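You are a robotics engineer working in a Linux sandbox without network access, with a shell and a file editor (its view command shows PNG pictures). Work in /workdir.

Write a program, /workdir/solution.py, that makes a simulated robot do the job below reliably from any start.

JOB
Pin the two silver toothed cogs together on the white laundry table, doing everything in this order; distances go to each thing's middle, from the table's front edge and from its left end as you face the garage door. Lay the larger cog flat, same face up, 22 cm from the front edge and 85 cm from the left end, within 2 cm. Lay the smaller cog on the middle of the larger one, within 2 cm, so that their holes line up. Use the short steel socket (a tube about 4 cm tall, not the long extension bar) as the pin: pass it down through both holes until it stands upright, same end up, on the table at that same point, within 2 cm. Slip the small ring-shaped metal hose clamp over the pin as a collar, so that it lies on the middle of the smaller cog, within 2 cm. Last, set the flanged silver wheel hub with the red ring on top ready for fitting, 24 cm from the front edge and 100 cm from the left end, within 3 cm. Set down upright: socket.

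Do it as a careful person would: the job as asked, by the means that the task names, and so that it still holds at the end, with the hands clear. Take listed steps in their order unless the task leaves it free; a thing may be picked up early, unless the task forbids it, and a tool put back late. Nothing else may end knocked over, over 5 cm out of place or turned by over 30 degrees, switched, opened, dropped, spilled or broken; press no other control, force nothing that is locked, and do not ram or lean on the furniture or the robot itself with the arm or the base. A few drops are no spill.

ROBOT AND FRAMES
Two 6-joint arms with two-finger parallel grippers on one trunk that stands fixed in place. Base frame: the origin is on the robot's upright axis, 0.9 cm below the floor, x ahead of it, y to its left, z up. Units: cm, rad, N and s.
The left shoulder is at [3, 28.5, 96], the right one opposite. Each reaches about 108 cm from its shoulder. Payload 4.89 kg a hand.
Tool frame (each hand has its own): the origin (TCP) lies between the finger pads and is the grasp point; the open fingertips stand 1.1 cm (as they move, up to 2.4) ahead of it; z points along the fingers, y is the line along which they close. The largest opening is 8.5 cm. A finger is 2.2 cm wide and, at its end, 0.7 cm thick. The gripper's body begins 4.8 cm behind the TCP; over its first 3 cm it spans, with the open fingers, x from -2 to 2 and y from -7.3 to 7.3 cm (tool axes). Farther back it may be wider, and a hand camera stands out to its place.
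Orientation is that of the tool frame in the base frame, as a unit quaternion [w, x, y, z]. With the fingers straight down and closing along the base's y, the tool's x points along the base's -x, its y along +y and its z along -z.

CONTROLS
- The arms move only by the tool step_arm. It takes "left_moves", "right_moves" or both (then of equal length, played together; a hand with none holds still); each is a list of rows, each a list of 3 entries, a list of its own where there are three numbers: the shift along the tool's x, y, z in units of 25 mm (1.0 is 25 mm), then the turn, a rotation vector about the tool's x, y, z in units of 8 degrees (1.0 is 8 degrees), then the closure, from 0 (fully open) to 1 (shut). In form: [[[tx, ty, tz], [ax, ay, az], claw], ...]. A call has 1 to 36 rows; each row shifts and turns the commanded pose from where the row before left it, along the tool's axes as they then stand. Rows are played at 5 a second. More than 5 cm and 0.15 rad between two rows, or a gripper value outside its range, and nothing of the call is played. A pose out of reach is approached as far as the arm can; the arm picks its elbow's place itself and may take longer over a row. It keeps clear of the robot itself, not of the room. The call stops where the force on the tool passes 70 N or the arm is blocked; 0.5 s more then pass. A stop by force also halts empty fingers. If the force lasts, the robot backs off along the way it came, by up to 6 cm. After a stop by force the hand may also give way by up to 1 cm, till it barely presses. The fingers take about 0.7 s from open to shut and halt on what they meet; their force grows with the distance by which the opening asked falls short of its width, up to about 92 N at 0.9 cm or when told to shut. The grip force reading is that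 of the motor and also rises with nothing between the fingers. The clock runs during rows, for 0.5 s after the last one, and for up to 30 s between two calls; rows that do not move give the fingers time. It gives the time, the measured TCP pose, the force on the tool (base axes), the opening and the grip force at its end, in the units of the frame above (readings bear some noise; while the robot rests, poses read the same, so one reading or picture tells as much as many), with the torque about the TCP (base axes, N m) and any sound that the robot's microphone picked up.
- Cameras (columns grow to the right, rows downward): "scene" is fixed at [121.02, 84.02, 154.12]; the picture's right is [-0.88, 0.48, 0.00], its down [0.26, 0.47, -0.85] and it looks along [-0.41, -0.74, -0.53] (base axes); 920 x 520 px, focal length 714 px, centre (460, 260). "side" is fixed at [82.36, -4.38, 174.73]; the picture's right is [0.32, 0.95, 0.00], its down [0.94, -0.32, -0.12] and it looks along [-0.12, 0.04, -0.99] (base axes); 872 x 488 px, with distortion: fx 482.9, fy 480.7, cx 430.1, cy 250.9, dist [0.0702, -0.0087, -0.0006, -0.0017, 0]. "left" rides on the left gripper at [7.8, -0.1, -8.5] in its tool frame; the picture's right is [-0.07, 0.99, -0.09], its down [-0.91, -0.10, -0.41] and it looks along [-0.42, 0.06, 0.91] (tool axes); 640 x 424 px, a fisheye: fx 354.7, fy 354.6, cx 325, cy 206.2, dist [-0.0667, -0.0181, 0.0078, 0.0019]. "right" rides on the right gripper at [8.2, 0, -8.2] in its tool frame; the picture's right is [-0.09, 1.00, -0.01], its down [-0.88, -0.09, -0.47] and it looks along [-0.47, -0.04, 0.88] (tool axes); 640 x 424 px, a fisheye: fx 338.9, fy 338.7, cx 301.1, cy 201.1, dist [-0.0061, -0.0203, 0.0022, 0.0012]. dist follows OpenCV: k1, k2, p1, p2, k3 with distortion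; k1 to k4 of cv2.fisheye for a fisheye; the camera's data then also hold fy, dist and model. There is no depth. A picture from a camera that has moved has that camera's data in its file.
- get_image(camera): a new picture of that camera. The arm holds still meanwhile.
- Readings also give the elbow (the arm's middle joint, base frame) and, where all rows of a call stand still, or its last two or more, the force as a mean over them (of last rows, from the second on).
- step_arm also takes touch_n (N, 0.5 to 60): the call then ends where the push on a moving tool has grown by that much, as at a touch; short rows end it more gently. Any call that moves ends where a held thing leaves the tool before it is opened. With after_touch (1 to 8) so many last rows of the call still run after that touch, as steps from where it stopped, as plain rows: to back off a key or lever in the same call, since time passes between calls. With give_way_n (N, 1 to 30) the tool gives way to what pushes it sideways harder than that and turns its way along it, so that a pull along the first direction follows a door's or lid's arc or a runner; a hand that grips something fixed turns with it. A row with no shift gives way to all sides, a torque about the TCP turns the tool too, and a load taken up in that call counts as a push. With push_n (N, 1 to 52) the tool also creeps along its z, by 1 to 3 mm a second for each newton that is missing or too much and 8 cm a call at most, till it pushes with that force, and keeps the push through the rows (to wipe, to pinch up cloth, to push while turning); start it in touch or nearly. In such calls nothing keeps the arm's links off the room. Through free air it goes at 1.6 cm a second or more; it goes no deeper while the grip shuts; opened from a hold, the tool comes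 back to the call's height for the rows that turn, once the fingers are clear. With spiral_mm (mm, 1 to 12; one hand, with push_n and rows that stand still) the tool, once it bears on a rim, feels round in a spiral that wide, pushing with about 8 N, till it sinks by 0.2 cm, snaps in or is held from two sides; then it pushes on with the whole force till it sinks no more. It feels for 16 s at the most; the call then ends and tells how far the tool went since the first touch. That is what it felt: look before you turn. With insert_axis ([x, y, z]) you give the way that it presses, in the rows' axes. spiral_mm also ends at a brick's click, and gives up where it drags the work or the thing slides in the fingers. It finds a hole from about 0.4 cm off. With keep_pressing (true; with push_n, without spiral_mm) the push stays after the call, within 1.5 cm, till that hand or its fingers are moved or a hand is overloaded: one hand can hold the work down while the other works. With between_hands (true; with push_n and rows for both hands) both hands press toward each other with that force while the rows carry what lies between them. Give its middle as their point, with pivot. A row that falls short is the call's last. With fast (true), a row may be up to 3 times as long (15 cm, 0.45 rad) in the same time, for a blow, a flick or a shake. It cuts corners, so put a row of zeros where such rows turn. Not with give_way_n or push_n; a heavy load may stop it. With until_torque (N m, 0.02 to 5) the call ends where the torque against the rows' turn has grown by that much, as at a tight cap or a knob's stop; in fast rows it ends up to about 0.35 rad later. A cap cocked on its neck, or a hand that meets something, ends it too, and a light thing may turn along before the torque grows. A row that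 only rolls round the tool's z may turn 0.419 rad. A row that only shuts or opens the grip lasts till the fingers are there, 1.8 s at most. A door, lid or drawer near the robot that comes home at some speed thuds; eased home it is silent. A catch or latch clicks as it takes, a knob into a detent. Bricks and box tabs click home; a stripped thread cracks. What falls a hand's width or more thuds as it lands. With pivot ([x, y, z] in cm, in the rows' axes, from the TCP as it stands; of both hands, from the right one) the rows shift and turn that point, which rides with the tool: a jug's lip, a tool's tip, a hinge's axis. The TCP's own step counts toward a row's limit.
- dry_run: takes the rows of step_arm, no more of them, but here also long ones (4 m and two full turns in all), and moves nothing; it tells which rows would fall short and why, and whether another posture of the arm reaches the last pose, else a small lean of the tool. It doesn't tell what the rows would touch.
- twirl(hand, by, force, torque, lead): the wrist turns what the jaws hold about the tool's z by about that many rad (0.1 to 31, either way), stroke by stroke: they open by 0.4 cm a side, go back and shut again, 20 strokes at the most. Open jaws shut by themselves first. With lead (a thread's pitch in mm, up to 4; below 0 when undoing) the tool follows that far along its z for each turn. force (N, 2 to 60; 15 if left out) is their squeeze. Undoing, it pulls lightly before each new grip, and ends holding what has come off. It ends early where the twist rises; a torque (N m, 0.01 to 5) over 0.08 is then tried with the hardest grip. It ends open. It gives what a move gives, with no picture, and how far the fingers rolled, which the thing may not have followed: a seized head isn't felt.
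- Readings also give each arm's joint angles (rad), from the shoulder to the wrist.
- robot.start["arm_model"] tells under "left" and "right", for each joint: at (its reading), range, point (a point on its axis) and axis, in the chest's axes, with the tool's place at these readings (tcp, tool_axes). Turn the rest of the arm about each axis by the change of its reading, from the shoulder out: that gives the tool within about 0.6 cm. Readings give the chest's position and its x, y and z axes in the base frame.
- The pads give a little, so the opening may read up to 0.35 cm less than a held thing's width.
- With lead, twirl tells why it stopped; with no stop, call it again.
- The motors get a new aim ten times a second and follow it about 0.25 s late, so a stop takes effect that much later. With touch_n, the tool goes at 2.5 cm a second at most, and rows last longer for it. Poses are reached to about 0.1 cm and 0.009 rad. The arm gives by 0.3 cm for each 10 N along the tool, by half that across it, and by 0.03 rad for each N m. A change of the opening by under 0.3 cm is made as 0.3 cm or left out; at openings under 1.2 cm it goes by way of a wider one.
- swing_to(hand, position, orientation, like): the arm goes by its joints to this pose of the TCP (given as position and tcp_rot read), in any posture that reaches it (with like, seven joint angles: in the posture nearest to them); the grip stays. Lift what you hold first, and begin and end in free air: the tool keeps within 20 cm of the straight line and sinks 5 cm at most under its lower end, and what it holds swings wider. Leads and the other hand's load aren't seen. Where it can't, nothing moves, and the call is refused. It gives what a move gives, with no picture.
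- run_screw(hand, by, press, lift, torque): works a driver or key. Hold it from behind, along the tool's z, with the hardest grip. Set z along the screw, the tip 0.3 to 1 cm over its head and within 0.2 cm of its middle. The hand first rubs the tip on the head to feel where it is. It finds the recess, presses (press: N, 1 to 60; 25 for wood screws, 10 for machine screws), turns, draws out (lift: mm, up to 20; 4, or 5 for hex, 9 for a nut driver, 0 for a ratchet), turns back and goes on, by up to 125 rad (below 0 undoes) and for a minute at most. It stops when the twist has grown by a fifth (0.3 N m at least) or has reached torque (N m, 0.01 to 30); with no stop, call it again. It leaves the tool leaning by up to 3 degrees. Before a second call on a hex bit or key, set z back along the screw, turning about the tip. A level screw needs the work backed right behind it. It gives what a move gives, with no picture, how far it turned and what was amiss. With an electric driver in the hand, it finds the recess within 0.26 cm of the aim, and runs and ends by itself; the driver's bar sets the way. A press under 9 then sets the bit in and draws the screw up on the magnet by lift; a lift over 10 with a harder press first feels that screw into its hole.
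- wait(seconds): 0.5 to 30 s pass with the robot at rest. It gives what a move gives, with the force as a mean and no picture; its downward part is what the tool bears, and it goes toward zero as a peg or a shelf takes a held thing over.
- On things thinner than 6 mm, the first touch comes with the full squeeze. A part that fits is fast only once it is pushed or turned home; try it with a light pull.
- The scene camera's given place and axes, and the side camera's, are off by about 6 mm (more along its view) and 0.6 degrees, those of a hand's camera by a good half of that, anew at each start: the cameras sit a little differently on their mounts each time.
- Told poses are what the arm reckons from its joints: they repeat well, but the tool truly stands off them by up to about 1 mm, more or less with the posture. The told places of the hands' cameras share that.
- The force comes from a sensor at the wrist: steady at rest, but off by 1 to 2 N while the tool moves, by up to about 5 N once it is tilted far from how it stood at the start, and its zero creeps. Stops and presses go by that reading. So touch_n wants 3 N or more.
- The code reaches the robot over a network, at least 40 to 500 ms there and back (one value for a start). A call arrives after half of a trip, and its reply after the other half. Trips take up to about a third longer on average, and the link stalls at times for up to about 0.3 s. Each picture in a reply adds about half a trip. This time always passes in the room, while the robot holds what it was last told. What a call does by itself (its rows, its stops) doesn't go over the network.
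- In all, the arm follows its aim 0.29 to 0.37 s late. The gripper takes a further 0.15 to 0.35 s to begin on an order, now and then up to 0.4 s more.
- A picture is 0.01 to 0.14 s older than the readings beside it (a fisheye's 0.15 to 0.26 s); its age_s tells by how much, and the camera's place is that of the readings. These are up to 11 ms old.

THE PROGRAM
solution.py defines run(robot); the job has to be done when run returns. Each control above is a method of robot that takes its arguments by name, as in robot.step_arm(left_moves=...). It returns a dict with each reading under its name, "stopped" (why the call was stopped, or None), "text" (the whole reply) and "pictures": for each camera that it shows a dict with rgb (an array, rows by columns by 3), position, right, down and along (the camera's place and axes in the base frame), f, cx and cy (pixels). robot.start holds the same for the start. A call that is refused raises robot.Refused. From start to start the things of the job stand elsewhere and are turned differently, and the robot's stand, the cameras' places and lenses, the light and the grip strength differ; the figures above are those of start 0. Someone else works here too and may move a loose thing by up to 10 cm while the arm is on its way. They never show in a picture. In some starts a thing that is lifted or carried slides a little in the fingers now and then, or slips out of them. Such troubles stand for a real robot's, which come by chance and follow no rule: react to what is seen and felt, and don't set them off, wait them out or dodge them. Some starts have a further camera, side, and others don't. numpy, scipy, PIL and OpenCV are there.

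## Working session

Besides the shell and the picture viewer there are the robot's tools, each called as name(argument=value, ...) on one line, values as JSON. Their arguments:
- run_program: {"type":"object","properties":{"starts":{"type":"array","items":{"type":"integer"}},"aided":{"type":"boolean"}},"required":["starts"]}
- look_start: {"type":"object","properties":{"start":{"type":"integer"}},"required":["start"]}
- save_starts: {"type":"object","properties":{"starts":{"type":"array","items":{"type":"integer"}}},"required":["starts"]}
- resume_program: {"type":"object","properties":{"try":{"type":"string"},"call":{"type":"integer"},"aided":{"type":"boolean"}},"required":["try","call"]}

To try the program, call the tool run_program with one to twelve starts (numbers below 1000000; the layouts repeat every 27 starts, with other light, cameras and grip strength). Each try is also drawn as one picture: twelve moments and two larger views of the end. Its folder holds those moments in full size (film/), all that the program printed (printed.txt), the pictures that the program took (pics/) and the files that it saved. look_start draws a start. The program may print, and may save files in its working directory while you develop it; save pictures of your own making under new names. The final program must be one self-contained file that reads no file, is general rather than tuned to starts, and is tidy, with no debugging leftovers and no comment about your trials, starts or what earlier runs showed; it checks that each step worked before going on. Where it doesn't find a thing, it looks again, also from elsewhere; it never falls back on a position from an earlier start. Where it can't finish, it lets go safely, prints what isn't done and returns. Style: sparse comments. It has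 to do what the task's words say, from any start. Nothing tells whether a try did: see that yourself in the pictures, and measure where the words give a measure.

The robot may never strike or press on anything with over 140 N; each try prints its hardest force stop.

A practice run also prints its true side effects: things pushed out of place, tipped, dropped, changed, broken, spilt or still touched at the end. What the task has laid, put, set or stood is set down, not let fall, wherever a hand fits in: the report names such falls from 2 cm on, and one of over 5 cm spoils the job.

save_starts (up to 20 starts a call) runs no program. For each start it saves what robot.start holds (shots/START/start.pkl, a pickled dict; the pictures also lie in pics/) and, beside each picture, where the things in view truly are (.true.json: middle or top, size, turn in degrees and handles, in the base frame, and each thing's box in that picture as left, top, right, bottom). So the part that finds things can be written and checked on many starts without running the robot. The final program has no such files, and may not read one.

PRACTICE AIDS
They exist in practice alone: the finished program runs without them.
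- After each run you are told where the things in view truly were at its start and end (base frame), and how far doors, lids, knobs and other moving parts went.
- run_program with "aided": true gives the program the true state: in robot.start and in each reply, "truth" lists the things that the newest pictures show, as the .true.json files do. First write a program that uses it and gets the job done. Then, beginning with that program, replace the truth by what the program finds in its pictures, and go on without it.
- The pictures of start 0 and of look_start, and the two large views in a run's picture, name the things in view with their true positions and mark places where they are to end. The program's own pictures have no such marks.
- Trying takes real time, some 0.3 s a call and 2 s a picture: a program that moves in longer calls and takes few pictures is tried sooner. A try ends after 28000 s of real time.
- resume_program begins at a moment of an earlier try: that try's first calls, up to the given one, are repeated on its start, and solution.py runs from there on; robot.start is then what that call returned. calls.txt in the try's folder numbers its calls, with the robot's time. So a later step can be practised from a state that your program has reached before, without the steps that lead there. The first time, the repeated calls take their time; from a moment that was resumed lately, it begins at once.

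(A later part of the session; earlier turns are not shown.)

```bash
cd /workdir && cmp solution.py final_v2.py && wc -l solution.py && python3 -m py_compile solution.py && grep -nE "open\(|pickle|truth|DEV|imwrite|np\.load|np\.save" solution.py; sed -n 1,330p solution.py
```

```text
967 solution.py
"""Pins two cogs together with a socket and a hose clamp, then sets the wheel hub beside them.

Lengths are in cm and angles in rad, in the base frame. A thing's place is the middle of its foot.
"""
from collections import namedtuple
from functools import cached_property
from itertools import product

import cv2
import numpy as np
from scipy import ndimage
from scipy.optimize import least_squares, minimize
from scipy.spatial.transform import Rotation

DEG = np.pi / 180
UP = np.array([0.0, 0.0, 1.0])
OPEN = 8.53
STILL = ([0, 0, 0], [0, 0, 0])
TWISTS = np.arange(15, 331, 15) * DEG
GOAL, HUB_GOAL = (22, 85), (24, 100)  # from the table's front edge and left end
CLOSE, HIGH = 21, 46  # camera heights over the table
CLEAR = 7.5  # fingertips this high pass over all the parts
EASY_REACH = 98

# A kind's room is the radius that it takes up with its teeth, flange or screw.
Kind = namedtuple('Kind', 'name teeth radius bore height room flat grip_width opening grip_height tolerance')
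Sighting = namedtuple('Sighting', 'view place size score')
Pose = namedtuple('Pose', 'p heading tilt')

LARGE = Kind('larger cog', teeth=18, radius=3.97, bore=1.16, height=0.9, room=4.3, flat=True,
             grip_width=7.9, opening=OPEN, grip_height=0.15, tolerance=0.6)
SMALL = Kind('smaller cog', teeth=15, radius=3.17, bore=1.16, height=0.9, room=3.5, flat=True,
             grip_width=6.3, opening=7.4, grip_height=0.15, tolerance=0.22)
SOCKET = Kind('socket', teeth=0, radius=0.82, bore=0.6, height=3.8, room=0.9, flat=False,
              grip_width=1.73, opening=3.5, grip_height=2.15, tolerance=0.6)
CLAMP = Kind('hose clamp', teeth=0, radius=1.6, bore=1.45, height=1.2, room=2.5, flat=True,
             grip_width=3.3, opening=4.8, grip_height=0.15, tolerance=0.9)
# The hub is known by its red ring, to which radius, bore and height belong.
HUB = Kind('wheel hub', teeth=0, radius=1.45, bore=0.8, height=6.25, room=3.6, flat=False,
           grip_width=5.1, opening=7.5, grip_height=2.4, tolerance=1.2)
COGS = (LARGE, SMALL)
KINDS = (LARGE, SMALL, SOCKET, CLAMP, HUB)


class Trouble(Exception):
    pass


def rot(vector):
    return cv2.Rodrigues(np.asarray(vector, float))[0]


def rotvec(matrix):
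    return Rotation.from_matrix(matrix).as_rotvec()


def level(angle):
    return np.stack([np.cos(angle), np.sin(angle), np.zeros_like(angle, float)], -1)


def spokes(count):
    return level(np.arange(count) * 2 * np.pi / count)


def apart(a, b):
    return np.linalg.norm((a - b)[..., :2], axis=-1)


def at_height(p, z):
    return np.array([p[0], p[1], z])


def grid(centre, half, step):
    ticks = np.arange(-round(half / step), round(half / step) + 1) * step
    x, y = np.meshgrid(ticks, ticks, indexing='ij')
    return centre + np.stack([x, y, 0 * x], -1)


class View:
    """A picture and its camera; mount is the camera's shift and turn against its told place."""

    def __init__(self, picture, mount=np.zeros(6)):
        self.picture = picture
        self.focal = np.array([picture['f'], picture.get('fy', picture['f'])])
        self.centre = np.array([picture['cx'], picture['cy']])
        self.dist = picture.get('dist', np.zeros(5))
        self.fisheye = picture.get('model') == 'fisheye'
        self.remount(mount)
        rgb = cv2.GaussianBlur(np.asarray(picture['rgb'], np.float32), (0, 0), 0.8)
        self.rgb = rgb / np.percentile(rgb[::4, ::4], 65, axis=(0, 1)).astype(np.float32)
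        self.gray = self.rgb.mean(2)
        self.red = (self.rgb[..., 0] - self.rgb[..., 1:].max(2)) / (self.rgb[..., 0] + 0.2)
        self.usable = np.ones(self.gray.shape, np.float32)
        if self.fisheye:
            rows, columns = np.indices(self.gray.shape)
            off_axis = np.hypot(columns - self.centre[0], rows - self.centre[1]) / self.focal[0]
            rim = (off_axis > 0.75) & (self.gray < 0.06)
            self.usable[ndimage.binary_dilation(rim, iterations=8) & (off_axis > 0.85)] = 0

    def remount(self, mount):
        told = np.array([self.picture[axis] for axis in ('right', 'down', 'along')]).T
        self.eye = self.picture['position'] + told @ mount[:3]
        self.axes = told @ rot(mount[3:])

    def project(self, points):
        x, y, z = np.moveaxis((points - self.eye) @ self.axes, -1, 0)
        k = self.dist
        if self.fisheye:
            r = np.hypot(x, y) + 1e-9
            angle = np.minimum(np.arctan2(r, z), 1.4)
            s = angle * angle
            scale = angle * (1 + s * (k[0] + s * (k[1] + s * (k[2] + s * k[3])))) / r
            u, v = x * scale, y * scale
        else:
            u, v = np.clip([x, y] / np.maximum(z, 1e-3), -1.5, 1.5)
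            s = u * u + v * v
            scale = 1 + s * (k[0] + s * (k[1] + s * k[4]))
            u, v = (u * scale + 2 * k[2] * u * v + k[3] * (s + 2 * u * u),
                    v * scale + 2 * k[3] * u * v + k[2] * (s + 2 * v * v))
        return np.stack([u, v], -1) * self.focal + self.centre

    def hide(self, centres, radii):
        sizes = 1.15 * self.focal[0] * radii / np.linalg.norm(centres - self.eye, axis=1) + 12
        for at, size in zip(self.project(centres), sizes):
            cv2.circle(self.usable, (int(at[0]), int(at[1])), int(size), 0, -1)

    def read(self, layer, points):
        return pixels(layer, self.project(points))

    def sees(self, points):
        return pixels(self.usable, self.project(points), 'constant') > 0.99

    def across(self, points, tangents):
        """Pixels of an outline and its unit normals there, which point to the tangents' right."""
        at = self.project(points)
        along = self.project(points + 0.01 * tangents) - at
        return at, along[..., ::-1] * [-1, 1] / (np.linalg.norm(along, axis=-1, keepdims=True) + 1e-12)

    @cached_property
    def edges(self):
        return edge_field(np.sqrt(self.gray + 0.04))

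    @cached_property
    def red_edges(self):
        return edge_field(np.maximum(self.red - 0.12, 0))

    def agreement(self, points, tangents, red=False):
        """For each point of an outline, how well an edge in the picture runs along it, up to 1."""
        at, normal = self.across(points, tangents)
        return (pixels(self.red_edges if red else self.edges, at, 'constant') * (normal @ [1, -1j]) ** 2).real

    def clutter(self, points):
        """From 0 where the bare table shows to 1 where something else does."""
        table = np.median(self.rgb[::4, ::4][self.gray[::4, ::4] > 0.7], axis=0)
        unlike = self.read(np.abs(self.rgb - table).max(2), points)
        return np.where(self.sees(points), np.clip((unlike - 0.15) / 0.2, 0, 1), 0.2)


def edge_field(layer):
    """Sharp edges as complex numbers of size up to 1, at twice the angle of their normals."""
    down, right = np.gradient(layer)
    slope = np.hypot(down, right) + 1e-6
    around = cv2.GaussianBlur(slope, (0, 0), 3)
    ridge = np.tanh(2 * np.maximum(slope - around, 0) / (around + 0.006))
    return ndimage.gaussian_filter(ridge * ((right + 1j * down) / slope) ** 2, 0.7)


def pixels(layer, at, mode='nearest'):
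    return ndimage.map_coordinates(layer, [at[..., 1], at[..., 0]], order=1, mode=mode)


def circle(centre, radius, count=48):
    out = spokes(count)
    return centre + radius * out, np.cross(UP, out)


def climb(score, start, steps):
    start = np.asarray(start, float)
    simplex = np.vstack([start, start + np.diag(steps)])
    return minimize(lambda x: -score(x), start, method='Nelder-Mead',
                    options=dict(initial_simplex=simplex, xatol=2e-3, fatol=1e-4)).x


def outline(kind, toward_eye, count):
    """Points and tangents of the edges that show of an upright tube, from its foot; the top's come first."""
    parts = [circle(kind.height * UP, radius, count) for radius in (kind.radius, kind.bore)]
    slope = toward_eye * [1, 1, 0] / toward_eye[2]
    for radius, side in () if kind is HUB else ((kind.radius, 1), (kind.bore, -1)):
        points, tangents = circle(np.zeros(3), radius, count)
        at_top = points * (1 - kind.height / toward_eye[2]) + slope * kind.height
        shows = (side * (apart(at_top, 0) - radius) > 0.12) & (side * points @ slope > 0)
        parts.append((points[shows], tangents[shows]))
    return [np.concatenate(part) for part in zip(*parts)]


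def sight(view, kind, guess, half):
    """Fits a thing's outline in a square round the guess; the score counts the weaker parts of its top."""
    def agreement(places, size=1.0):
        return view.agreement(places + points * [size, size, 1], tangents, kind is HUB)

    points, tangents = outline(kind, view.eye - guess, 48)
    places = grid(guess, half, 0.1).reshape(-1, 1, 3)
    place = places[agreement(places).mean(1).argmax(), 0]
    points, tangents = outline(kind, view.eye - place, 160)
    x, y, size = climb(lambda x: agreement(place + [x[0], x[1], 0], x[2]).mean() - 10 * (x[2] - 1) ** 2,
                       [0, 0, 1], [0.05, 0.05, 0.02])
    place = place + [x, y, 0]
    sectors = np.sort(agreement(place, size)[:320].reshape(2, 8, -1).mean((0, 2)))
    return Sighting(view, place, size, sectors[:5].mean())


def toothing(sighting, kind):
    """How strongly the brightness repeats with a cog's teeth, along the best two thirds of its rim."""
    view, place, size, _ = sighting
    ring = sum(view.read(view.gray, circle(place + kind.height * UP, kind.radius * size + out, 180)[0])
               for out in (0.08, 0.16, 0.24))
    spectra = np.abs(np.fft.rfft([np.roll(np.sqrt(ring + 0.1), k)[:120] for k in range(0, 180, 15)]))
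    return np.max(spectra[:, kind.teeth * 2 // 3] / (np.linalg.norm(spectra[:, 6:], axis=1) + 0.35))


def convincing(sighting, kind):
    if kind.teeth:
        return sighting.score > 0.08 and toothing(sighting, kind) > 0.53
    return sighting.score > (0.17 if kind is SOCKET else 0.22)


def sight_held(view, kind, expected):
    """A thing in the fingers, where it may have slid down."""
    drops = np.arange(0, min(kind.height - kind.grip_height - 0.25, 2), 0.1)
    return max((sight(view, kind, expected - drop * UP, 0.3) for drop in drops),
               key=lambda seen: seen.score - apart(seen.place, expected) - 4 * abs(seen.size - 1))


def calibrate(sightings, kind):
    """A hand camera's mount, a thing's place and the worst miss in pixels, from sightings in many poses."""
    rims = [s.view.across(*circle(s.place + kind.height * UP, kind.radius * s.size, 8)) for s in sightings]

    def misses(x):
        rows = []
        for sighting, (at, normal) in zip(sightings, rims):
            sighting.view.remount(x[:6])
            model = sighting.view.project(circle(x[6:9] + kind.height * UP, x[9], 8)[0])
            rows.append(((model - at) * normal).sum(1) + x[10])
        return np.concatenate(rows)

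    def residuals(x):
        return np.r_[misses(x) / 0.4, x[:3] / 0.3, x[3:6] / 0.006, (x[9] / kind.radius - 1) / 0.02, x[10] / 0.2]

    start = np.r_[np.zeros(6), sightings[-1].place, kind.radius, 0]
    x = least_squares(residuals, start, x_scale='jac').x
    worst = np.abs(misses(x)).max()
    for sighting in sightings:
        sighting.view.remount(np.zeros(6))
    return x[:6], x[6:9], worst


def housing_angle(view, place):
    """The direction from the hose clamp's ring to its screw housing, and the score for it."""
    long, short = np.linspace(-0.7, 0.7, 12), np.linspace(1.7, 2.3, 6)
    box = [(2.38, y, 0, 1) for y in long] + [(x, y, 1, 0) for x in short for y in (-0.85, 0.85)]
    box += [(x, 1.35, 1, 0) for x in short[:4]] + [(2.15, y, 0, 1) for y in (1.0, 1.1, 1.2, 1.3)]
    x, y, dx, dy = np.array(box).T[..., None]
    angles = np.arange(0, 360, 1.5) * DEG
    out, side = level(angles)[:, None], level(angles + np.pi / 2)[:, None]
    scores = view.agreement(place + 1.05 * UP + x * out + y * side, dx * out + dy * side).mean(1)
    scores = ndimage.gaussian_filter1d(scores, 1.5, mode='wrap')
    return angles[scores.argmax()], scores.max()


def tip_ahead(width):
    return np.interp(width, [0, 1.7, 4.2, 6.4, OPEN], [2.38, 2.38, 2.18, 1.75, 1.07])


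def finger_balls(width):
    """The fingers and the palm as balls in the tool frame: centres and radii."""
    tip, half = tip_ahead(width), width / 2
    side = [(x, half + 0.4, tip - 0.5, 0.55) for x in (-0.6, 0.6)]
    side += [(x, half + 0.7, tip - back, 0.8) for x in (-0.45, 0.45) for back in (1.5, 2.7)]
    side += [(0, half + 1.1, tip - 4.3, 1.5), (0, half * 0.75 + 2.4, tip - 5.7, 1.8),
             (0, half * 0.3 + 4.2, -6.3, 1.9), (0, 1.8, -7.2, 2.2)]
    balls = np.vstack([side, np.array(side) * [1, -1, 1, 1]])
    return balls[:, :3], balls[:, 3]


def blob_map(view, kind, cells):
    """For each cell of a grid on the table, how much the view looks like that thing there; NaN if unseen."""
    step = cells[1, 0, 0] - cells[0, 0, 0]
    tops = cells + kind.height * UP
    flat = view.read(-view.red if kind is HUB else np.minimum(view.gray, 1.3), tops)
    flat = cv2.GaussianBlur(flat, (0, 0), (0.08 + 0.03 * kind.radius) / step)

    def shifted(by):
        move = np.array([[1, 0, -by[1] / step], [0, 1, -by[0] / step]])
        return cv2.warpAffine(flat, move, flat.shape[::-1], borderMode=cv2.BORDER_REPLICATE)

    if kind is HUB:
        inner, outer, unit, worst = 1.1, 2.2, 0.15, 6
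    elif kind in COGS:
        inner, outer, unit, worst = kind.radius - 0.35, kind.radius + 0.9, 0.5, 10
    else:
        inner, outer, unit, worst = kind.radius - 0.55, kind.radius + 0.6, 0.35, 10
    steps = np.sort([np.tanh((shifted(outer * d) - shifted(inner * d)) / unit) for d in spokes(16)], axis=0)
    return np.where(view.sees(tops), steps[:worst].mean(0), np.nan)


def candidates(views, kind, cells, allowed=True, count=4):
    """The likeliest places of a thing, by all views together, as (score, place)."""
    maps = np.array([blob_map(view, kind, cells) for view in views])
    score = np.nansum(np.maximum(maps, 0), axis=0) / (0.3 * np.isfinite(maps).sum(0) + 0.7 * len(views)) * allowed
    found = []
    for _ in range(count):
        best = np.unravel_index(score.argmax(), score.shape)
        found.append((score[best], cells[best]))
        score[apart(cells, cells[best]) < kind.radius + 2] = 0
    return found


def likely_places(views, kind, cells, allowed):
    """Up to three places where a thing's outline shows, the clearest first."""
    found = candidates(views, kind, cells, allowed, 10)
    scores = [np.mean([sight(view, kind, place, 0.8).score for view in views]) * blob for blob, place in found]
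    return [found[k][1] for k in np.argsort(scores)[:-4:-1] if scores[k] > 0.015]


def first_guess(views):
    """Rough places of the cogs and the hub, at the table height where the views agree best."""
    def merit(group):
        scores, places = zip(*group)
        return sum(scores) * all(6 < apart(places[k], places[k - 1]) < 60 for k in range(3))
```

```bash
cd /workdir && sed -n 330,660p solution.py
```

```text
    def best(centre, half, rises):
        groups = []
        for rise in rises:
            cells = grid(centre + rise * UP, half, 0.5)
            groups += product(*(candidates(views, kind, cells, count=5) for kind in (LARGE, SMALL, HUB)))
        return [place for _, place in max(groups, key=merit)]

    rough = best(np.array([60, 0, 0]), 110, np.arange(68, 86, 2.5))
    return best(np.mean(rough, axis=0), 40, np.arange(-2, 2.1, 0.5))


def edge_marks(views, centre, half=100, step=0.4):
    """Places, directions and weights of the pictures' edges, laid onto the table's plane."""
    cells = grid(centre, half, step)
    marks = []
    for view in views:
        at = view.project(cells).astype(np.float32)
        flat = cv2.GaussianBlur(cv2.remap(view.rgb, at, None, cv2.INTER_LINEAR), (0, 0), 0.7)
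        dx, dy = np.gradient(flat, axis=(0, 1))
        doubled = sum(part * cv2.GaussianBlur(layer.sum(2), (0, 0), 1.5)
                      for part, layer in ((1, dx * dx - dy * dy), (2j, dx * dy)))
        strength = np.sqrt(np.abs(doubled) / 3)
        steep = apart(cells, view.eye) < 2 * (view.eye[2] - centre[2])
        keep = (strength > 0.007) & (strength > 0.6 * ndimage.maximum_filter(strength, 7))
        keep &= ndimage.binary_erosion(view.sees(cells), iterations=6) & steep
        marks.append((cells[keep], np.angle(doubled[keep]) / 2, np.tanh(strength[keep] / 0.02)))
    return [np.concatenate(part) for part in zip(*marks)]


def line_votes(marks, normal, start, end, along=None):
    """Edge length square to the angle normal, for each cm from start to end in that direction (or along)."""
    places, angles, weights = marks
    weights = weights * np.exp(-(np.sin(angles - normal) / 0.1) ** 2)
    offsets = places @ level(normal if along is None else along)
    votes, bins = np.histogram(offsets, np.arange(start, max(end, start + 2)), weights=weights)
    return bins[:-1] + 0.5, ndimage.gaussian_filter1d(votes, 0.8) * 0.16


def front_edge(marks, places):
    """The angle that points into the table, and how far along it the front edge lies."""
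    centre = np.mean(places, axis=0)
    lines = []
    for inward in np.arctan2(centre[1], centre[0]) + np.arange(-60, 60, 0.5) * DEG:
        nearest = np.min(places @ level(inward))
        offsets, votes = line_votes(marks, inward, nearest - 35, nearest + 3)
        lines.append((votes.max(), inward, offsets[votes.argmax()]))
    return max(lines)


def left_end(marks, inward, front, centre):
    """How far to the left the front edge ends, at a line that runs back from it."""
    left = inward + np.pi / 2
    depth = marks[0] @ level(inward) - front
    start = centre @ level(left) + 30
    offsets, votes = line_votes([m[(depth > 0) & (depth < 55)] for m in marks], left, start, start + 110)
    _, rim = line_votes([m[np.abs(depth) < 2] for m in marks], inward, start, start + 110, along=left)
    before, beyond = np.array([(rim[max(k - 25, 0):k].sum(), rim[k + 3:k + 28].sum()) for k in range(len(rim))]).T
    votes = np.minimum(votes, 2 * before) - beyond / 2
    return votes.max(), offsets[votes.argmax()]


def edge_offset(view, spot, outward, bevel=1.2):
    """How far outward of the spot the table's rounded edge ends, or None."""
    out = level(outward)
    offsets, lengths = np.arange(-6, 6, 0.05), np.arange(-20, 40, 0.1).reshape(20, -1)
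    points = spot + offsets[:, None, None] * out + lengths.reshape(-1, 1) * level(outward - np.pi / 2)
    strips = cv2.remap(view.rgb, view.project(points).astype(np.float32), None, cv2.INTER_LINEAR)
    strips = strips.reshape(-1, *lengths.shape, 3).mean(2)
    slope = np.linalg.norm(ndimage.gaussian_filter1d(strips, 1.5, axis=0, order=1), axis=2)
    # An edge counts against the strongest one inside of it, where the bare table should show.
    inside = ndimage.maximum_filter1d(slope, 41, axis=0, origin=15)
    seen = view.sees(points).reshape(-1, *lengths.shape).all(2)
    ridges = seen * (slope / (inside + 0.002)) ** 2
    profile = max((np.mean([np.interp(offsets + skew * middle, offsets, ridge, 0, 0)
                            for middle, ridge in zip(lengths.mean(1), ridges.T)], axis=0) * (np.abs(offsets) < 3)
                   for skew in np.arange(-0.04, 0.041, 0.002)), key=np.max)
    if profile.max() < 0.15:
        return None
    peaks = (profile == ndimage.maximum_filter1d(profile, 11)) & (profile > 0.5 * profile.max())
    offset = offsets[peaks & (offsets < offsets[profile.argmax()] + bevel)][-1]
    slant = max(0.0, np.arctan2(offset - (view.eye - spot) @ out, view.eye[2] - spot[2]))
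    return offset + bevel * (1 - np.tan(np.pi / 4 - slant / 2))


def agreed_edge_offset(views, spot, outward):
    offsets = np.array([offset for view in views if (offset := edge_offset(view, spot, outward)) is not None])
    offsets = offsets[np.abs(offsets - np.median([*offsets, 0.5])) < 1.5]
    return offsets.mean() if offsets.size else 0.5


def attitude(heading, tilt):
    """Fingers down, the camera on the side of the heading, the fingertips swung that way by the tilt."""
    return rot(heading * UP) @ rot([0, -tilt, 0]) @ np.diag([1.0, -1, -1])


def as_pose(p, R):
    return Pose(p, np.arctan2(R[0, 1], -R[1, 1]), np.arctan2(R[2, 0], -R[2, 2]))


class Arm:
    def __init__(self, robot, side):
        self.robot, self.side = robot, side
        self.sign = 1 if side == 'right' else -1
        model = robot.start['arm_model'][side]
        chest = np.array(robot.start['chest position'])
        self.points, self.axes, self.at = model['point'] + chest, np.array(model['axis']), np.array(model['at'])
        self.tcp, self.tool = model['tcp'] + chest, np.array(model['tool_axes']).T
        self.shoulder = self.points[0]
        self.claw, self.mount = 0.0, np.zeros(6)
        self.read(robot.start)
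        self.aim = self.p, self.R
        self.eye = self.R.T @ (robot.start['pictures'][side]['position'] - self.p)

    def read(self, reply):
        self.p = np.array(reply[self.side + '_position'])
        self.R = Rotation.from_quat(np.roll(reply[self.side + '_tcp_rot'], -1)).as_matrix()
        self.width = reply[self.side + '_grip_width']

    def bearing(self, p):
        return np.arctan2(p[..., 1] - self.shoulder[1], p[..., 0] - self.shoulder[0])

    def twist(self, p, heading):
        """The heading against the line out from the shoulder, counted within the wrist's range."""
        return (self.sign * (heading - self.bearing(p)) + 10 * DEG) % (2 * np.pi) - 10 * DEG

    def heading(self, p, twist):
        return self.bearing(p) + self.sign * twist

    def forward(self, joints):
        R, shift, axes, points = np.eye(3), np.zeros(3), [], []
        for axis, point, turn in zip(self.axes, self.points, joints - self.at):
            axes.append(R @ axis)
            points.append(R @ point + shift)
            step = rot(axis * turn)
            shift, R = shift + R @ (point - step @ point), R @ step
        p, axes = R @ self.tcp + shift, np.array(axes)
        return p, R @ self.tool, np.vstack([np.cross(axes, p - points).T, 30 * axes.T])

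    def reaches(self, pose):
        p, heading, tilt = pose
        joints = np.array([self.sign * self.bearing(p) - 0.17, 0.7, 0, 1.2, 1.9, 1.57, 2.97 - self.twist(p, heading)])
        for _ in range(25):
            at, R, jacobian = self.forward(joints)
            miss = np.r_[p - at, 30 * rotvec(attitude(heading, tilt) @ R.T)]
            if np.linalg.norm(miss) < 0.05:
                return joints[1] > -0.7 and 0.3 < joints[3] < 2.7 and 0.4 < joints[5] < 2.7 and abs(joints[6]) < 2.93
            step = jacobian.T @ np.linalg.solve(jacobian @ jacobian.T + 0.5 * np.eye(6), miss)
            joints += step * min(1, 0.4 / np.abs(step).max())
            joints[3] = max(joints[3], 0.1)
        return False

    def play(self, rows, **options):
        reply = self.robot.step_arm(**{self.side + '_moves': [[*row, self.claw] for row in rows]}, **options)
        self.read(reply)
        if reply['stopped']:
            self.aim = self.p, self.R
        return reply['stopped']

    def waypoints(self, poses, pace):
        """Steps through the poses along arcs round the shoulder, which keep the arm clear of itself."""
        stops = np.array([[apart(p, self.shoulder), self.bearing(p), p[2], self.twist(p, heading), tilt]
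                          for p, heading, tilt in (as_pose(*self.aim), *poses)])
        path = [self.aim]
        for start, end in zip(stops, stops[1:]):
            out, swing, up, twist, tilt = end - start
            length = np.linalg.norm([out, swing * max(start[0], end[0]), up])
            count = int(max(length / pace, np.hypot(swing + self.sign * twist, tilt) / 0.12)) + 1
            for radius, bearing, z, twist, tilt in np.linspace(start, end, count + 1)[1:]:
                p = at_height(self.shoulder + radius * level(bearing), z)
                path.append((p, attitude(bearing + self.sign * twist, tilt)))
        return path

    def move(self, *poses, pace=4.0, **options):
        """Goes through the poses at pace cm a row; gives the reason if it was stopped or fell short."""
        for _ in range(2):
            path = self.waypoints(poses, pace)
            rows = [((A.T @ (b - a) / 2.5).tolist(), (rotvec(A.T @ B) / (8 * DEG)).tolist())
                    for (a, A), (b, B) in zip(path, path[1:])] + [STILL] * 2
            for k in range(0, len(rows), 36):
                if stopped := self.play(rows[k:k + 36], **options):
                    return stopped
            p, R = path[-1]
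            if np.linalg.norm(self.p - p) < 0.3:
                # Rows add to the commanded pose, which the readings tell only with some scatter.
                self.aim = p + 0.3 * (self.p - p), rot(0.3 * rotvec(self.R @ R.T)) @ R
                return None
            self.aim, poses = (self.p, self.R), poses[-1:]
        return 'fell short'

    def travel(self, pose):
        """Goes through free air, with the hand drawn in where the direct way is out of reach."""
        for pull in (0, 6, 12, 18):
            way = [q._replace(p=q.p - pull * level(self.bearing(q.p))) for q in (as_pose(*self.aim), pose)] + [pose]
            if all(self.reaches(as_pose(*step)) for step in self.waypoints(way, 4)[3:-3:2]):
                return self.move(*way)
        return self.move(pose)

    def move_to_height(self, z, **options):
        p, heading, tilt = as_pose(*self.aim)
        return self.move(Pose(at_height(p, z), heading, tilt), **options)

    def grip(self, width):
        claw = float(np.clip(1 - width / OPEN, 0, 1))
        if claw != self.claw:
            self.claw = claw
            self.play([STILL] * 2)

    def view(self, picture):
        view = View(picture, self.mount)
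        centres, radii = finger_balls(self.width)
        view.hide(self.p + centres @ self.R.T, radii)
        return view

    def look(self):
        return self.view(self.robot.get_image(camera=self.side)['pictures'][self.side])

    def vantage(self, spot, height, twist, tilt):
        """A pose with the camera over the spot, or as near to that as the arm reaches."""
        heading = self.heading(spot, twist)
        for back, lean in product(sorted(range(-12, 80, 3), key=abs), np.array([0, 8, -8, 16, -16, 24]) * DEG):
            eye = spot + height * UP - back * level(self.bearing(spot))
            leant = tilt + (lean + 0.5 * np.arctan2(back, height)) * np.cos(twist)
            pose = Pose(eye - attitude(heading, leant) @ self.eye, heading, leant)
            if leant < 60 * DEG and self.reaches(pose):
                return pose
        raise Trouble('a place to look from is out of reach')

    def look_down(self, spot, height, twist=15, tilt=24):
        """A view from this height over the spot; twist and tilt are in degrees."""
        self.travel(self.vantage(spot, height, twist * DEG, tilt * DEG))
        return self.look()

    def park(self):
        p = self.shoulder + 50 * level(-self.sign * 25 * DEG) + 22 * UP
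        self.travel(Pose(p, self.heading(p, 170 * DEG), 0))


class Grip:
    """A way to hold a thing: the hand's tilt and widths, its foot from the TCP, and how far it may have sagged."""

    def __init__(self, kind, tilt, aside=0.0):
        self.kind, self.tilt, self.sag = kind, tilt, 0.0
        self.width, self.opening = kind.grip_width + 2 * abs(aside), kind.opening + 2 * abs(aside)
        tips = np.array([1.3 * np.sin(tilt), aside, kind.grip_height + 1.1 * np.sin(tilt)])
        self.foot = attitude(0, tilt)[:, 2] * tip_ahead(self.width) - tips

    def pose(self, place, heading):
        return Pose(place - rot(heading * UP) @ self.foot, heading, self.tilt)

    def place(self, arm):
        return arm.p + arm.R @ attitude(0, self.tilt).T @ self.foot

    def balls(self, width):
        """The hand's balls from the thing's foot, at heading 0."""
        centres, radii = finger_balls(width)
        return centres @ attitude(0, self.tilt).T - self.foot, radii


class Job:
    def __init__(self, robot):
        self.robot = robot
        self.arms = self.left, self.right = Arm(robot, 'left'), Arm(robot, 'right')
        self.arm = self.right
        self.places, self.laid = {}, set()
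        self.z = self.goal = self.hub_goal = self.inward = self.leftward = self.overview = None

    def on_table(self, spot):
        return at_height(spot, self.z)

    def depth(self, spots):
        return (spots - self.goal) @ self.inward + GOAL[0]

    def use(self, arm):
        (self.left if arm is self.right else self.right).park()
        self.arm = arm

    def survey(self):
        arms = {arm.side: arm for arm in self.arms}
        views = [arms[name].view(picture) if name in arms else View(picture)
                 for name, picture in self.robot.start['pictures'].items()]
        bearings = [0, 40 * DEG, -15 * DEG]
        while not (close := self.approach(views)):
            if not bearings:
                raise Trouble('the cogs were not found')
            bearing = bearings.pop(0)
            for arm in self.arms:
                self.use(arm)
                views.append(arm.look_down(self.on_table(arm.shoulder + 65 * level(-arm.sign * bearing)), 55))
        self.measure_table(close)

    def approach(self, views):
        """Brings the nearer arm over the cogs and calibrates its camera there; gives its high views."""
        large, small, _ = first_guess(views)
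        centre, self.z = (large + small) / 2, large[2]
        self.use(min(self.arms, key=lambda arm: apart(arm.shoulder, large)))
        across = level(self.arm.bearing(centre) + np.pi / 2)
        close = [self.arm.look_down(centre + side * across, 48, tilt=18) for side in (-14, 14)]
        large, _, _ = first_guess(close + [view for view in views if not view.fisheye])
        place = self.calibrate_camera(LARGE, large)
        if place is None:
            return None
        self.z, self.places[LARGE] = place[2], place
        for view in close:
            view.remount(self.arm.mount)
        return close

    def calibrate_camera(self, kind, place):
        """Finds the camera's mount by looking at a thing from all round; gives the thing's place, or None."""
        arm, sightings = self.arm, []
        across = level(arm.bearing(place) + np.pi / 2)
        for side, height, twist, tilt in ((0, 36, 15, 24), (10, 25, 15, 24), (0, 23, 15, 44), (-10, 23, 15, 24),
                                          (0, 22, 15, 5), (0, 22, 105, 12), (0, 22, 195, 10), (0, 36, 195, 15)):
            seen = sight(arm.look_down(place + side * across, height, twist, tilt), kind, place, 3)
            if seen.score > 0.15 and (sightings or convincing(seen, kind)):
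                sightings.append(seen)
                mount, place, miss = calibrate(sightings, kind)
            elif not sightings:
                return None
        if len(sightings) < 6 or miss > 3:
            return None
        arm.mount = mount
        return place

    def measure_table(self, views):
        """Finds the table's front edge and left end, and from them the two goals."""
        cog = self.places[LARGE]
        votes, angle, front = front_edge(edge_marks(views, cog, 70), cog[None])
        self.inward, self.leftward = level(angle), level(angle + np.pi / 2)

        def spot(depth, leftward):
```

```bash
cd /workdir && sed -n 660,970p solution.py; for d in runs/017_*; do echo == $d; cat $d/printed.txt; done
```

```text
        def spot(depth, leftward):
            return self.on_table((front + depth) * self.inward + leftward * self.leftward)

        views, end = [], cog @ self.leftward + GOAL[1]
        for elsewhere in (20, -40, 60, -30, 0):
            views += [self.left.look_down(spot(15, end - 15), 42, twist, 18) for twist in (225, 120, 15)]
            votes, found = left_end(edge_marks(views, spot(15, end), 70), angle, front, cog)
            shift = found - end if votes > 5 else elsewhere
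            end += shift
            if votes > 15 and abs(shift) < 8:
                break
        else:
            raise Trouble("the table's left end was not found")
        # With the wrist turned three ways, most of the error in the camera's mount cancels.
        end += agreed_edge_offset(views[-3:], spot(GOAL[0], end), angle + np.pi / 2)
        if self.arm is self.right:
            self.left.park()
        edge = spot(0, end - GOAL[1])
        front -= agreed_edge_offset([self.arm.look_down(edge + 18 * self.inward, 40, tilt=3)], edge, angle + np.pi)
        self.goal, self.hub_goal = (spot(depth, end - along) for depth, along in (GOAL, HUB_GOAL))

    def resting(self, kind, spot):
        """The place of a thing at this spot: on the table, or on the cogs that lie there."""
        place = self.on_table(spot)
        for cog in COGS[:KINDS.index(kind)]:
            if cog in self.places and (0.35 if kind is SOCKET else 0) <= apart(spot, self.places[cog]) < cog.radius:
                place[2] = self.places[cog][2] + cog.height
        return place

    def recognise(self, view, kind, guess):
        for half in (0.6, 3.5):
            seen = sight(view, kind, guess, half)
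            if kind not in self.laid:
                seen = sight(view, kind, self.resting(kind, seen.place), 0.4)
            if convincing(seen, kind):
                return seen
        return None

    def inspect(self, kind, guess, height=CLOSE):
        """Looks at a thing from straight above and notes its place."""
        for _ in range(3):
            seen = self.recognise(self.arm.look_down(self.on_table(guess), height), kind, guess)
            if not seen:
                return None
            self.places[kind] = seen.place
            if apart(seen.place, guess) < 1.5:
                break
            guess = seen.place
        return seen

    def seek(self, kind, views=()):
        """Searches the table for a thing, first in the given views and then from other sides."""
        self.laid.discard(kind)
        cells = grid(self.goal, 55, 0.25)
        allowed = (np.abs(self.depth(cells) - 28) < 28) & (np.abs((cells - self.goal) @ self.leftward) < 42)
        for spots, twist in (((), 0), (((-6, 0), (16, 0)), 15), (((4, -18), (4, 18)), 15), (((16, 0), (-6, 0)), 150)):
            views = [self.arm.look_down(self.goal + depth * self.inward + side * self.leftward, HIGH, twist)
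                     for depth, side in spots] or views
            if views and any(self.inspect(kind, guess, 34) for guess in likely_places(views, kind, cells, allowed)):
                return
        raise Trouble(f'the {kind.name} was not found')

    def locate(self, kind):
        for _ in range(4):
            if seen := self.inspect(kind, self.places[kind]):
                return seen
            self.seek(kind)
        raise Trouble(f'the {kind.name} was not seen clearly')

    def review(self):
        """Checks from high up that everything is where it was, and seeks what is not."""
        self.overview = view = self.arm.look_down(self.goal + 5 * self.inward, HIGH)
        for kind in (SOCKET, CLAMP, HUB) if self.done(CLAMP) else KINDS:
            place = self.places.get(kind)
            if place is None or sight(view, kind, place, 0.5).score < 0.1 and not self.inspect(kind, place):
                self.seek(kind, [view])

    def target(self, kind):
        if kind in (LARGE, HUB):
            return self.goal if kind is LARGE else self.hub_goal
        if kind is SMALL:
            return self.places[LARGE] + LARGE.height * UP
        if kind is SOCKET:
            return self.on_table((self.places[LARGE] + self.places[SMALL]) / 2)
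        return self.places[SOCKET] + (LARGE.height + SMALL.height) * UP

    def done(self, kind):
        if kind not in self.laid:
            return False
        built_on = not self.laid.isdisjoint(KINDS[KINDS.index(kind) + 1:])
        return apart(self.places[kind], self.target(kind)) < (1.4 if built_on else kind.tolerance)

    def grips(self, kind, view):
        place = self.places[kind]
        if kind is CLAMP:
            housing = housing_angle(view, place)[0]
            sides = [(housing + turn * DEG, 0) for turn in (-15, 0, 15, 165, 180, 195)]
            sides += [(housing - 90 * DEG, 0.42), (housing + 90 * DEG, -0.42)]
        else:
            sides = [(self.arm.heading(place, twist), 0) for twist in TWISTS]
        return [(Grip(kind, tilt, aside), heading) for tilt in np.arange(0, 61, 5) * DEG for heading, aside in sides]

    def crowding(self, grip, place, heading):
        """By how much the opened hand comes too near to the other things."""
        centres, radii = grip.balls(grip.opening)
        centres = place + centres @ rot(heading * UP).T
        gaps = [np.maximum(apart(centres, at) - other.room - 0.8, centres[:, 2] - at[2] - other.height) - radii
                for other, at in self.places.items() if other is not grip.kind]
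        return max(0, -np.min(gaps))

    def workable(self, grip, place, heading):
        lift = self.z + CLEAR - place[2] - grip.kind.grip_height
        return all(self.arm.reaches(grip.pose(place + up * UP, heading)) for up in (lift, 0))

    def plan(self, kind, view, target):
        """The handiest grip, with the headings for taking the thing and for setting it down."""
        arm, place = self.arm, self.places[kind]

        def taking_cost(option):
            grip, heading = option
            pose = grip.pose(place, heading)
            R = attitude(heading, grip.tilt)
            tips = np.array([place + R @ [x, y * (grip.opening / 2 + 0.7), 0] for x in (-1, 0, 1) for y in (-1, 1)])
            camera = grid(self.on_table(pose.p + R @ arm.eye) + 3 * level(heading), 2, 1)
            beside = view.clutter(camera) * (apart(camera, place) > kind.room + 3)
            return (abs(grip.tilt - (0 if kind.flat else 15 * DEG)) / (20 * DEG) + arm.twist(place, heading) / 5
                    + 5 * self.crowding(grip, place, heading) + kind.flat * view.clutter(tips).mean()
                    + 1.5 * beside.mean() + 0.7 * (grip.width - kind.grip_width))

        for grip, heading in sorted(self.grips(kind, view), key=taking_cost):
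            if self.workable(grip, place, heading):
                costs = [5 * self.crowding(grip, target, arm.heading(target, twist))
                         + abs(twist - arm.twist(place, heading)) / 5 for twist in TWISTS]
                for twist in TWISTS[np.argsort(costs)]:
                    if self.workable(grip, target, arm.heading(target, twist)):
                        return grip, heading, arm.heading(target, twist)
        raise Trouble(f'the {kind.name} or its place is out of reach')

    def route(self, grip, start, start_heading, end, end_heading):
        """Poses that carry a thing low over the table, round or over what stands in the way."""
        arm, low, margin = self.arm, self.z + grip.sag + 1.7, 0.7 if grip.kind.flat else 1.1
        centres, radii = grip.balls(grip.width)
        bottoms = np.r_[centres[:, 2] - radii, -grip.sag]
        centres, radii = np.vstack([centres, np.zeros(3)]), np.r_[radii, grip.kind.room]
        twists = arm.twist(start, start_heading), arm.twist(end, end_heading)

        def path(via):
            places = np.vstack([np.linspace(a, b, int(apart(a, b) / 1.2) + 1, endpoint=False)
                                for a, b in ((start, via), (via, end))] + [end])
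            places[:, 2] = self.z
            headings = arm.heading(places, np.linspace(*twists, len(places)))
            cost = (apart(start, via) + apart(via, end)) * (1 + 0.5 * self.overview.clutter(places).mean())
            balls = places[:, None] + [centres @ rot(heading * UP).T for heading in headings]
            places[:, 2] = low
            for other, at in self.places.items():
                near = (apart(balls, at) < radii + other.room + 0.8) & (other is not grip.kind)
                places[:, 2] = np.maximum(places[:, 2], (near * (at[2] + other.height + margin - bottoms)).max(1))
            places[:, 2] = ndimage.maximum_filter1d(places[:, 2], 3)
            return cost + 1.5 * (places[:, 2] - low).sum(), places, headings

        vias = grid((start + end) / 2, 16, 2).reshape(-1, 3)
        for _, places, headings in sorted(map(path, vias[self.depth(vias) > 6]), key=lambda found: found[0]):
            poses = [grip.pose(*stop) for stop in zip(places, headings)]
            if all(arm.reaches(pose) for pose in poses[::4]):
                return poses
        raise Trouble(f'there is no way to carry the {grip.kind.name}')

    def take(self, grip, heading):
        arm, kind = self.arm, grip.kind
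        place = self.places[kind]
        z = grip.pose(place, heading).p[2]
        arm.travel(grip.pose(self.on_table(place) + (CLEAR - kind.grip_height) * UP, heading))
        arm.grip(grip.opening)
        if arm.move(grip.pose(place + (kind.height + 1 - kind.grip_height) * UP, heading), pace=0.5, touch_n=8):
            return False
        seen = sight(arm.look(), kind, place, 1)
        if seen.score < 0.12 or apart(seen.place, place) > 0.7:
            return False
        if kind.flat:
            # The fingertips feel for what the thing lies on, and they advance as they close.
            advance = (tip_ahead(grip.width) - tip_ahead(arm.width)) * np.cos(grip.tilt) + kind.grip_height
            arm.move_to_height(z - advance - 0.4, pace=0.2, touch_n=4)
            felt = arm.p[2] + advance
            if felt > z + 0.6:
                return False
            arm.move_to_height(felt)
        elif arm.move_to_height(z, pace=0.4, touch_n=5):
            return False
        arm.grip(grip.width - 1)
        grip.foot[0] += (place - grip.place(arm)) @ level(heading)
        grip.foot[2] = place[2] - arm.p[2]
        return self.holds(grip)

    def holds(self, grip):
        return abs(self.arm.width - grip.width) < 0.45

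    def carry(self, grip, *ends):
        return not self.arm.move(*self.route(grip, *ends), pace=1.3) and self.holds(grip)

    def check_hold(self, grip, heading):
        """Corrects the grip for what the thing has slid in the fingers."""
        expected = grip.place(self.arm)
        seen = sight_held(self.arm.look(), grip.kind, expected)
        slide = rot(-heading * UP) @ (seen.place - expected)
        if seen.score > 0.12:
            grip.foot[:2] += slide[:2] * (np.abs(slide[:2]) > 0.18)
            grip.sag = -slide[2]

    def lower(self, grip, target, heading):
        """Lowers the held thing till it touches, feeling round for a fit; true if it gets to the target's height."""
        arm, offsets = self.arm, [np.zeros(3)] * 2
        if grip.kind in (SOCKET, CLAMP):
            offsets += [*0.2 * spokes(6), *0.4 * spokes(10)]
        self.check_hold(grip, heading)
        for offset in offsets:
            pose = grip.pose(target + offset, heading)
            if offset.any():
                arm.move(pose._replace(p=at_height(pose.p, arm.p[2])))
            arm.move(pose._replace(p=pose.p - 0.7 * UP), pace=0.2, touch_n=4)
            above = arm.p[2] - pose.p[2]
            if above < grip.sag + 0.45 or not self.holds(grip):
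                return above > -0.45 and self.holds(grip)
            arm.move_to_height(arm.p[2] + 0.3)
        grip.sag = above
        return False

    def let_go(self, opening=OPEN):
        arm = self.arm
        arm.grip(opening)
        arm.move_to_height(max(arm.p[2], self.z + CLEAR + tip_ahead(opening)), pace=1.5)
        arm.grip(OPEN)

    def set_down(self):
        self.arm.move_to_height(self.z, pace=0.2, touch_n=4)

    def choose_arm(self, kind, target):
        """Changes arms where this one would have to stretch; true once the camera in use is calibrated."""
        def stretch(arm):
            return max(apart(arm.shoulder, self.places[kind]), apart(arm.shoulder, target), EASY_REACH)

        nearer = min(self.arms, key=stretch)
        if stretch(self.arm) > stretch(nearer) + 3:
            self.use(nearer)
        return self.arm.mount.any() or self.calibrate_camera(kind, self.places[kind]) is not None

    def transfer(self, kind, target):
        """Moves a thing to the target; true if it was set down there."""
        if not self.choose_arm(kind, target):
            return False
        self.laid.discard(kind)
        view = self.locate(kind).view
        source = self.places[kind]
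        grip, heading, end_heading = self.plan(kind, view, target)
        taken = self.take(grip, heading)
        carried = taken and self.carry(grip, source, heading, target, end_heading)
        arrived = carried and self.lower(grip, target, end_heading)
        if not arrived:
            mishap = 'did not go into its place' if carried else 'was lost on the way' if taken else 'was not picked up'
            print(f'The {kind.name} {mishap}; trying again.')
            if carried and self.holds(grip):
                self.carry(grip, target, end_heading, source, heading)
            if taken and self.holds(grip):
                self.set_down()
        if taken:
            self.places[kind] = target if arrived else self.resting(kind, grip.place(self.arm))
        self.let_go(grip.opening)
        return arrived

    def free_spot(self, kind):
        spots = grid(self.goal, 28, 2).reshape(-1, 3)
        taken = [(self.goal, LARGE.room), (self.hub_goal, HUB.room)]
        taken += [(at, other.room) for other, at in self.places.items() if other is not kind]
        free = np.all([apart(spots, at) > room + kind.room + 3 for at, room in taken], axis=0)
        spots = spots[free & (np.abs(self.depth(spots) - 19) < 11)]
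        clutter = self.overview.clutter(spots[:, None] + grid(np.zeros(3), kind.room + 2, 1).reshape(-1, 3)).mean(1)
        return spots[np.argmin(apart(spots, self.places[kind]) + 100 * clutter)]

    def assemble(self):
        """Does the first step that is not done, first clearing its place, until all are seen to be done."""
        for _ in range(20):
            self.review()
            waiting = [kind for kind in KINDS if not self.done(kind)]
            if not waiting:
                return
            kind, target = waiting[0], self.target(waiting[0])
            in_the_way = [other for other in KINDS[KINDS.index(kind) + 1:]
                          if apart(self.places[other], target) < other.room + kind.room + 0.5]
            if in_the_way:
                self.transfer(in_the_way[-1], self.free_spot(in_the_way[-1]))
            elif self.transfer(kind, target):
                self.laid.add(kind)
                view = self.locate(kind).view
                if kind is SMALL and (below := sight(view, LARGE, self.places[LARGE], 0.6)).score > 0.12:
                    self.places[LARGE] = below.place
        raise Trouble('too many attempts failed')


def run(robot):
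    job = Job(robot)
    try:
        job.survey()
        job.assemble()
    except (Trouble, robot.Refused) as trouble:
        undone = ', '.join(kind.name for kind in KINDS if not job.done(kind))
        print(f'Stopped, as {trouble}. Not in place: {undone}.')
        if job.arm.claw:
            job.set_down()
            job.let_go()
== runs/017_start1012
The larger cog was lost on the way; trying again.
The larger cog was lost on the way; trying again.
The hose clamp was lost on the way; trying again.
The hose clamp was not picked up; trying again.
== runs/017_start1013
The larger cog was lost on the way; trying again.
The larger cog was lost on the way; trying again.
The smaller cog was lost on the way; trying again.
== runs/017_start1014
== runs/017_start1015
== runs/017_start1016
== runs/017_start1017
The larger cog was not picked up; trying again.
== runs/017_start1018
== runs/017_start1019
The smaller cog was lost on the way; trying again.
The hose clamp was lost on the way; trying again.
== runs/017_start1020
== runs/017_start1021
== runs/017_start1022
The larger cog was lost on the way; trying again.
== runs/017_start1023
```

```bash
cd /workdir && cat meas.py | head -60; echo ----; tail -n 40 res.txt | cut -c1-260; echo ----; python3 meas.py 2>&1 | tail -n 30; ls runs/017_start1022 runs | tail -n 40
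```

```text
import numpy as np,sys
np.set_printoptions(precision=1,suppress=True,linewidth=200)
for r in np.loadtxt('res.txt'):
    if r[0]<int(sys.argv[1]): continue
    top=r[1:4]; a=np.radians(r[4]+90); n=np.array([np.cos(a),np.sin(a),0]); l=np.array([-n[1],n[0],0]); P=r[5:].reshape(5,3)-top
    dl=np.c_[P@n+37,85-P@l]; d=lambda a,b:round(float(np.linalg.norm(a-b)),1)
    e=[d(dl[0],[22,85]),d(dl[1],dl[0]),d(dl[2],[22,85]),d(dl[3],dl[1]),d(dl[4],[24,100])]
    ok=max(e)<2 and np.abs(P[:,2]-[.45,1.35,1.9,2.4,2.6]).max()<.12
    print(int(r[0]),'cog',dl[0],'hub',dl[4],'misses',e,'heights',P[:,2],'OK' if ok else 'FAIL')
----
1000 92.8 -25.5 76.5 -96 78.1 -23.8 76.9 78.1 -23.8 77.8 78.1 -23.8 78.4 78.1 -24.2 78.9 78.3 -39.0 79.1
1001 94.3 -19.4 75.9 -92 79.4 -19.0 76.3 79.3 -18.9 77.2 79.3 -19.0 77.8 79.1 -18.8 78.3 80.8 -34.0 78.5
1002 98.3 -20.6 76.7 -91 83.9 -20.6 77.1 83.8 -20.5 78.0 83.8 -20.5 78.6 84.2 -20.3 79.1 85.5 -35.6 79.3
1003 96.4 -18.3 75.3 -90 81.6 -18.5 75.7 81.6 -18.5 76.6 81.6 -18.5 77.2 81.4 -18.2 77.7 83.4 -33.5 77.9
1004 103.6 -2.8 75.1 -84 88.8 -4.3 75.6 88.8 -4.4 76.5 88.8 -4.4 77.0 89.1 -4.8 77.5 92.2 -19.1 77.7
1005 74.5 62.9 76.6 -41 65.0 51.7 77.0 65.0 51.6 77.9 65.1 51.6 78.5 65.5 51.6 79.0 77.5 43.5 79.2
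1006 95.3 -12.0 75.9 -88 80.4 -12.6 76.4 80.5 -12.6 77.3 80.4 -12.5 77.8 80.1 -12.3 78.3 82.9 -27.5 78.5
1007 81.3 64.4 76.1 -43 71.3 53.4 76.6 71.3 53.5 77.5 71.3 53.5 78.0 71.3 54.0 78.5 83.4 44.6 78.7
1008 100.6 -7.7 75.5 -85 86.0 -9.3 76.0 86.0 -9.4 76.9 86.1 -9.4 77.4 86.1 -9.7 77.9 89.4 -24.1 78.1
1009 97.3 -9.5 76.9 -86 82.5 -10.5 77.3 82.6 -10.5 78.2 82.5 -10.4 78.8 82.8 -10.8 79.3 85.7 -25.3 79.5
1010 96.2 -5.2 76.7 -83 81.5 -7.1 77.1 81.6 -7.1 78.0 81.6 -7.0 78.6 82.0 -7.2 79.1 85.1 -21.8 79.3
1011 95.2 -14.1 75.7 -87 80.4 -15.2 76.1 80.4 -15.1 77.0 80.4 -15.2 77.6 80.1 -15.4 78.1 83.1 -30.0 78.3
1012 98.9 -12.0 75.2 -87 84.1 -13.2 75.6 84.1 -13.1 76.5 84.1 -13.2 77.1 83.8 -13.3 77.6 86.8 -28.1 77.8
1013 95.0 -24.2 76.7 -96 80.2 -22.8 77.2 80.0 -22.7 78.1 80.0 -22.8 78.6 80.4 -22.9 79.1 80.4 -37.8 79.3
1014 92.8 -21.4 76.3 -95 78.2 -20.4 76.7 78.2 -20.4 77.6 78.1 -20.3 78.2 77.8 -20.6 78.7 78.8 -35.5 78.9
1015 64.2 -77.1 76.9 -130 52.6 -67.9 77.3 52.6 -67.9 78.2 52.6 -68.0 78.8 52.3 -68.3 79.3 44.4 -80.6 79.5
1016 97.7 -19.9 75.8 -91 82.9 -19.6 76.2 82.9 -19.6 77.1 82.9 -19.5 77.7 82.6 -19.4 78.2 84.4 -34.7 78.4
1017 100.3 -24.6 75.9 -93 85.4 -23.8 76.4 85.4 -23.8 77.3 85.3 -23.7 77.8 85.3 -23.2 78.3 86.4 -38.9 78.5
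1018 95.7 -17.8 76.2 -91 81.0 -17.6 76.6 80.9 -17.6 77.5 81.0 -17.6 78.0 80.7 -17.5 78.5 82.5 -32.6 78.7
1019 102.2 -16.4 75.3 -90 87.2 -16.5 75.7 87.2 -16.5 76.6 87.2 -16.6 77.2 87.6 -16.5 77.7 89.2 -31.4 77.9
1020 95.0 -11.0 76.4 -87 80.2 -11.7 76.9 80.1 -11.7 77.8 80.0 -11.6 78.3 79.8 -11.5 78.8 83.0 -26.4 79.0
1021 97.5 -19.0 75.6 -92 82.6 -18.3 76.1 82.8 -18.3 77.0 82.7 -18.3 77.5 82.5 -18.5 78.0 84.1 -33.4 78.2
1022 97.1 -28.3 75.2 -97 83.1 -26.8 75.7 83.1 -26.8 76.6 83.0 -26.8 77.1 82.8 -26.6 77.6 83.2 -41.9 77.8
1023 96.0 -8.7 75.5 -86 81.0 -9.7 75.9 81.2 -9.7 76.8 81.2 -9.8 77.4 81.2 -10.2 77.9 84.0 -24.5 78.1
----
Traceback (most recent call last):
  File "/workdir/meas.py", line 4, in <module>
    if r[0]<int(sys.argv[1]): continue
                ~~~~~~~~^^^
IndexError: list index out of range
013_start3
013_start4
014_start0
014_start2
014_start4
015_start1000
015_start1001
015_start1002
015_start1003
015_start1004
015_start1005
015_start1006
015_start1007
015_start1008
015_start1009
015_start1010
015_start1011
016_start1000
016_start1002
016_start1004
017_start1012
017_start1013
017_start1014
017_start1015
017_start1016
017_start1017
017_start1018
017_start1019
017_start1020
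017_start1021
017_start1022
017_start1023

runs/017_start1022:
calls.txt
film
film.png
pics
printed.txt
solution.py
```

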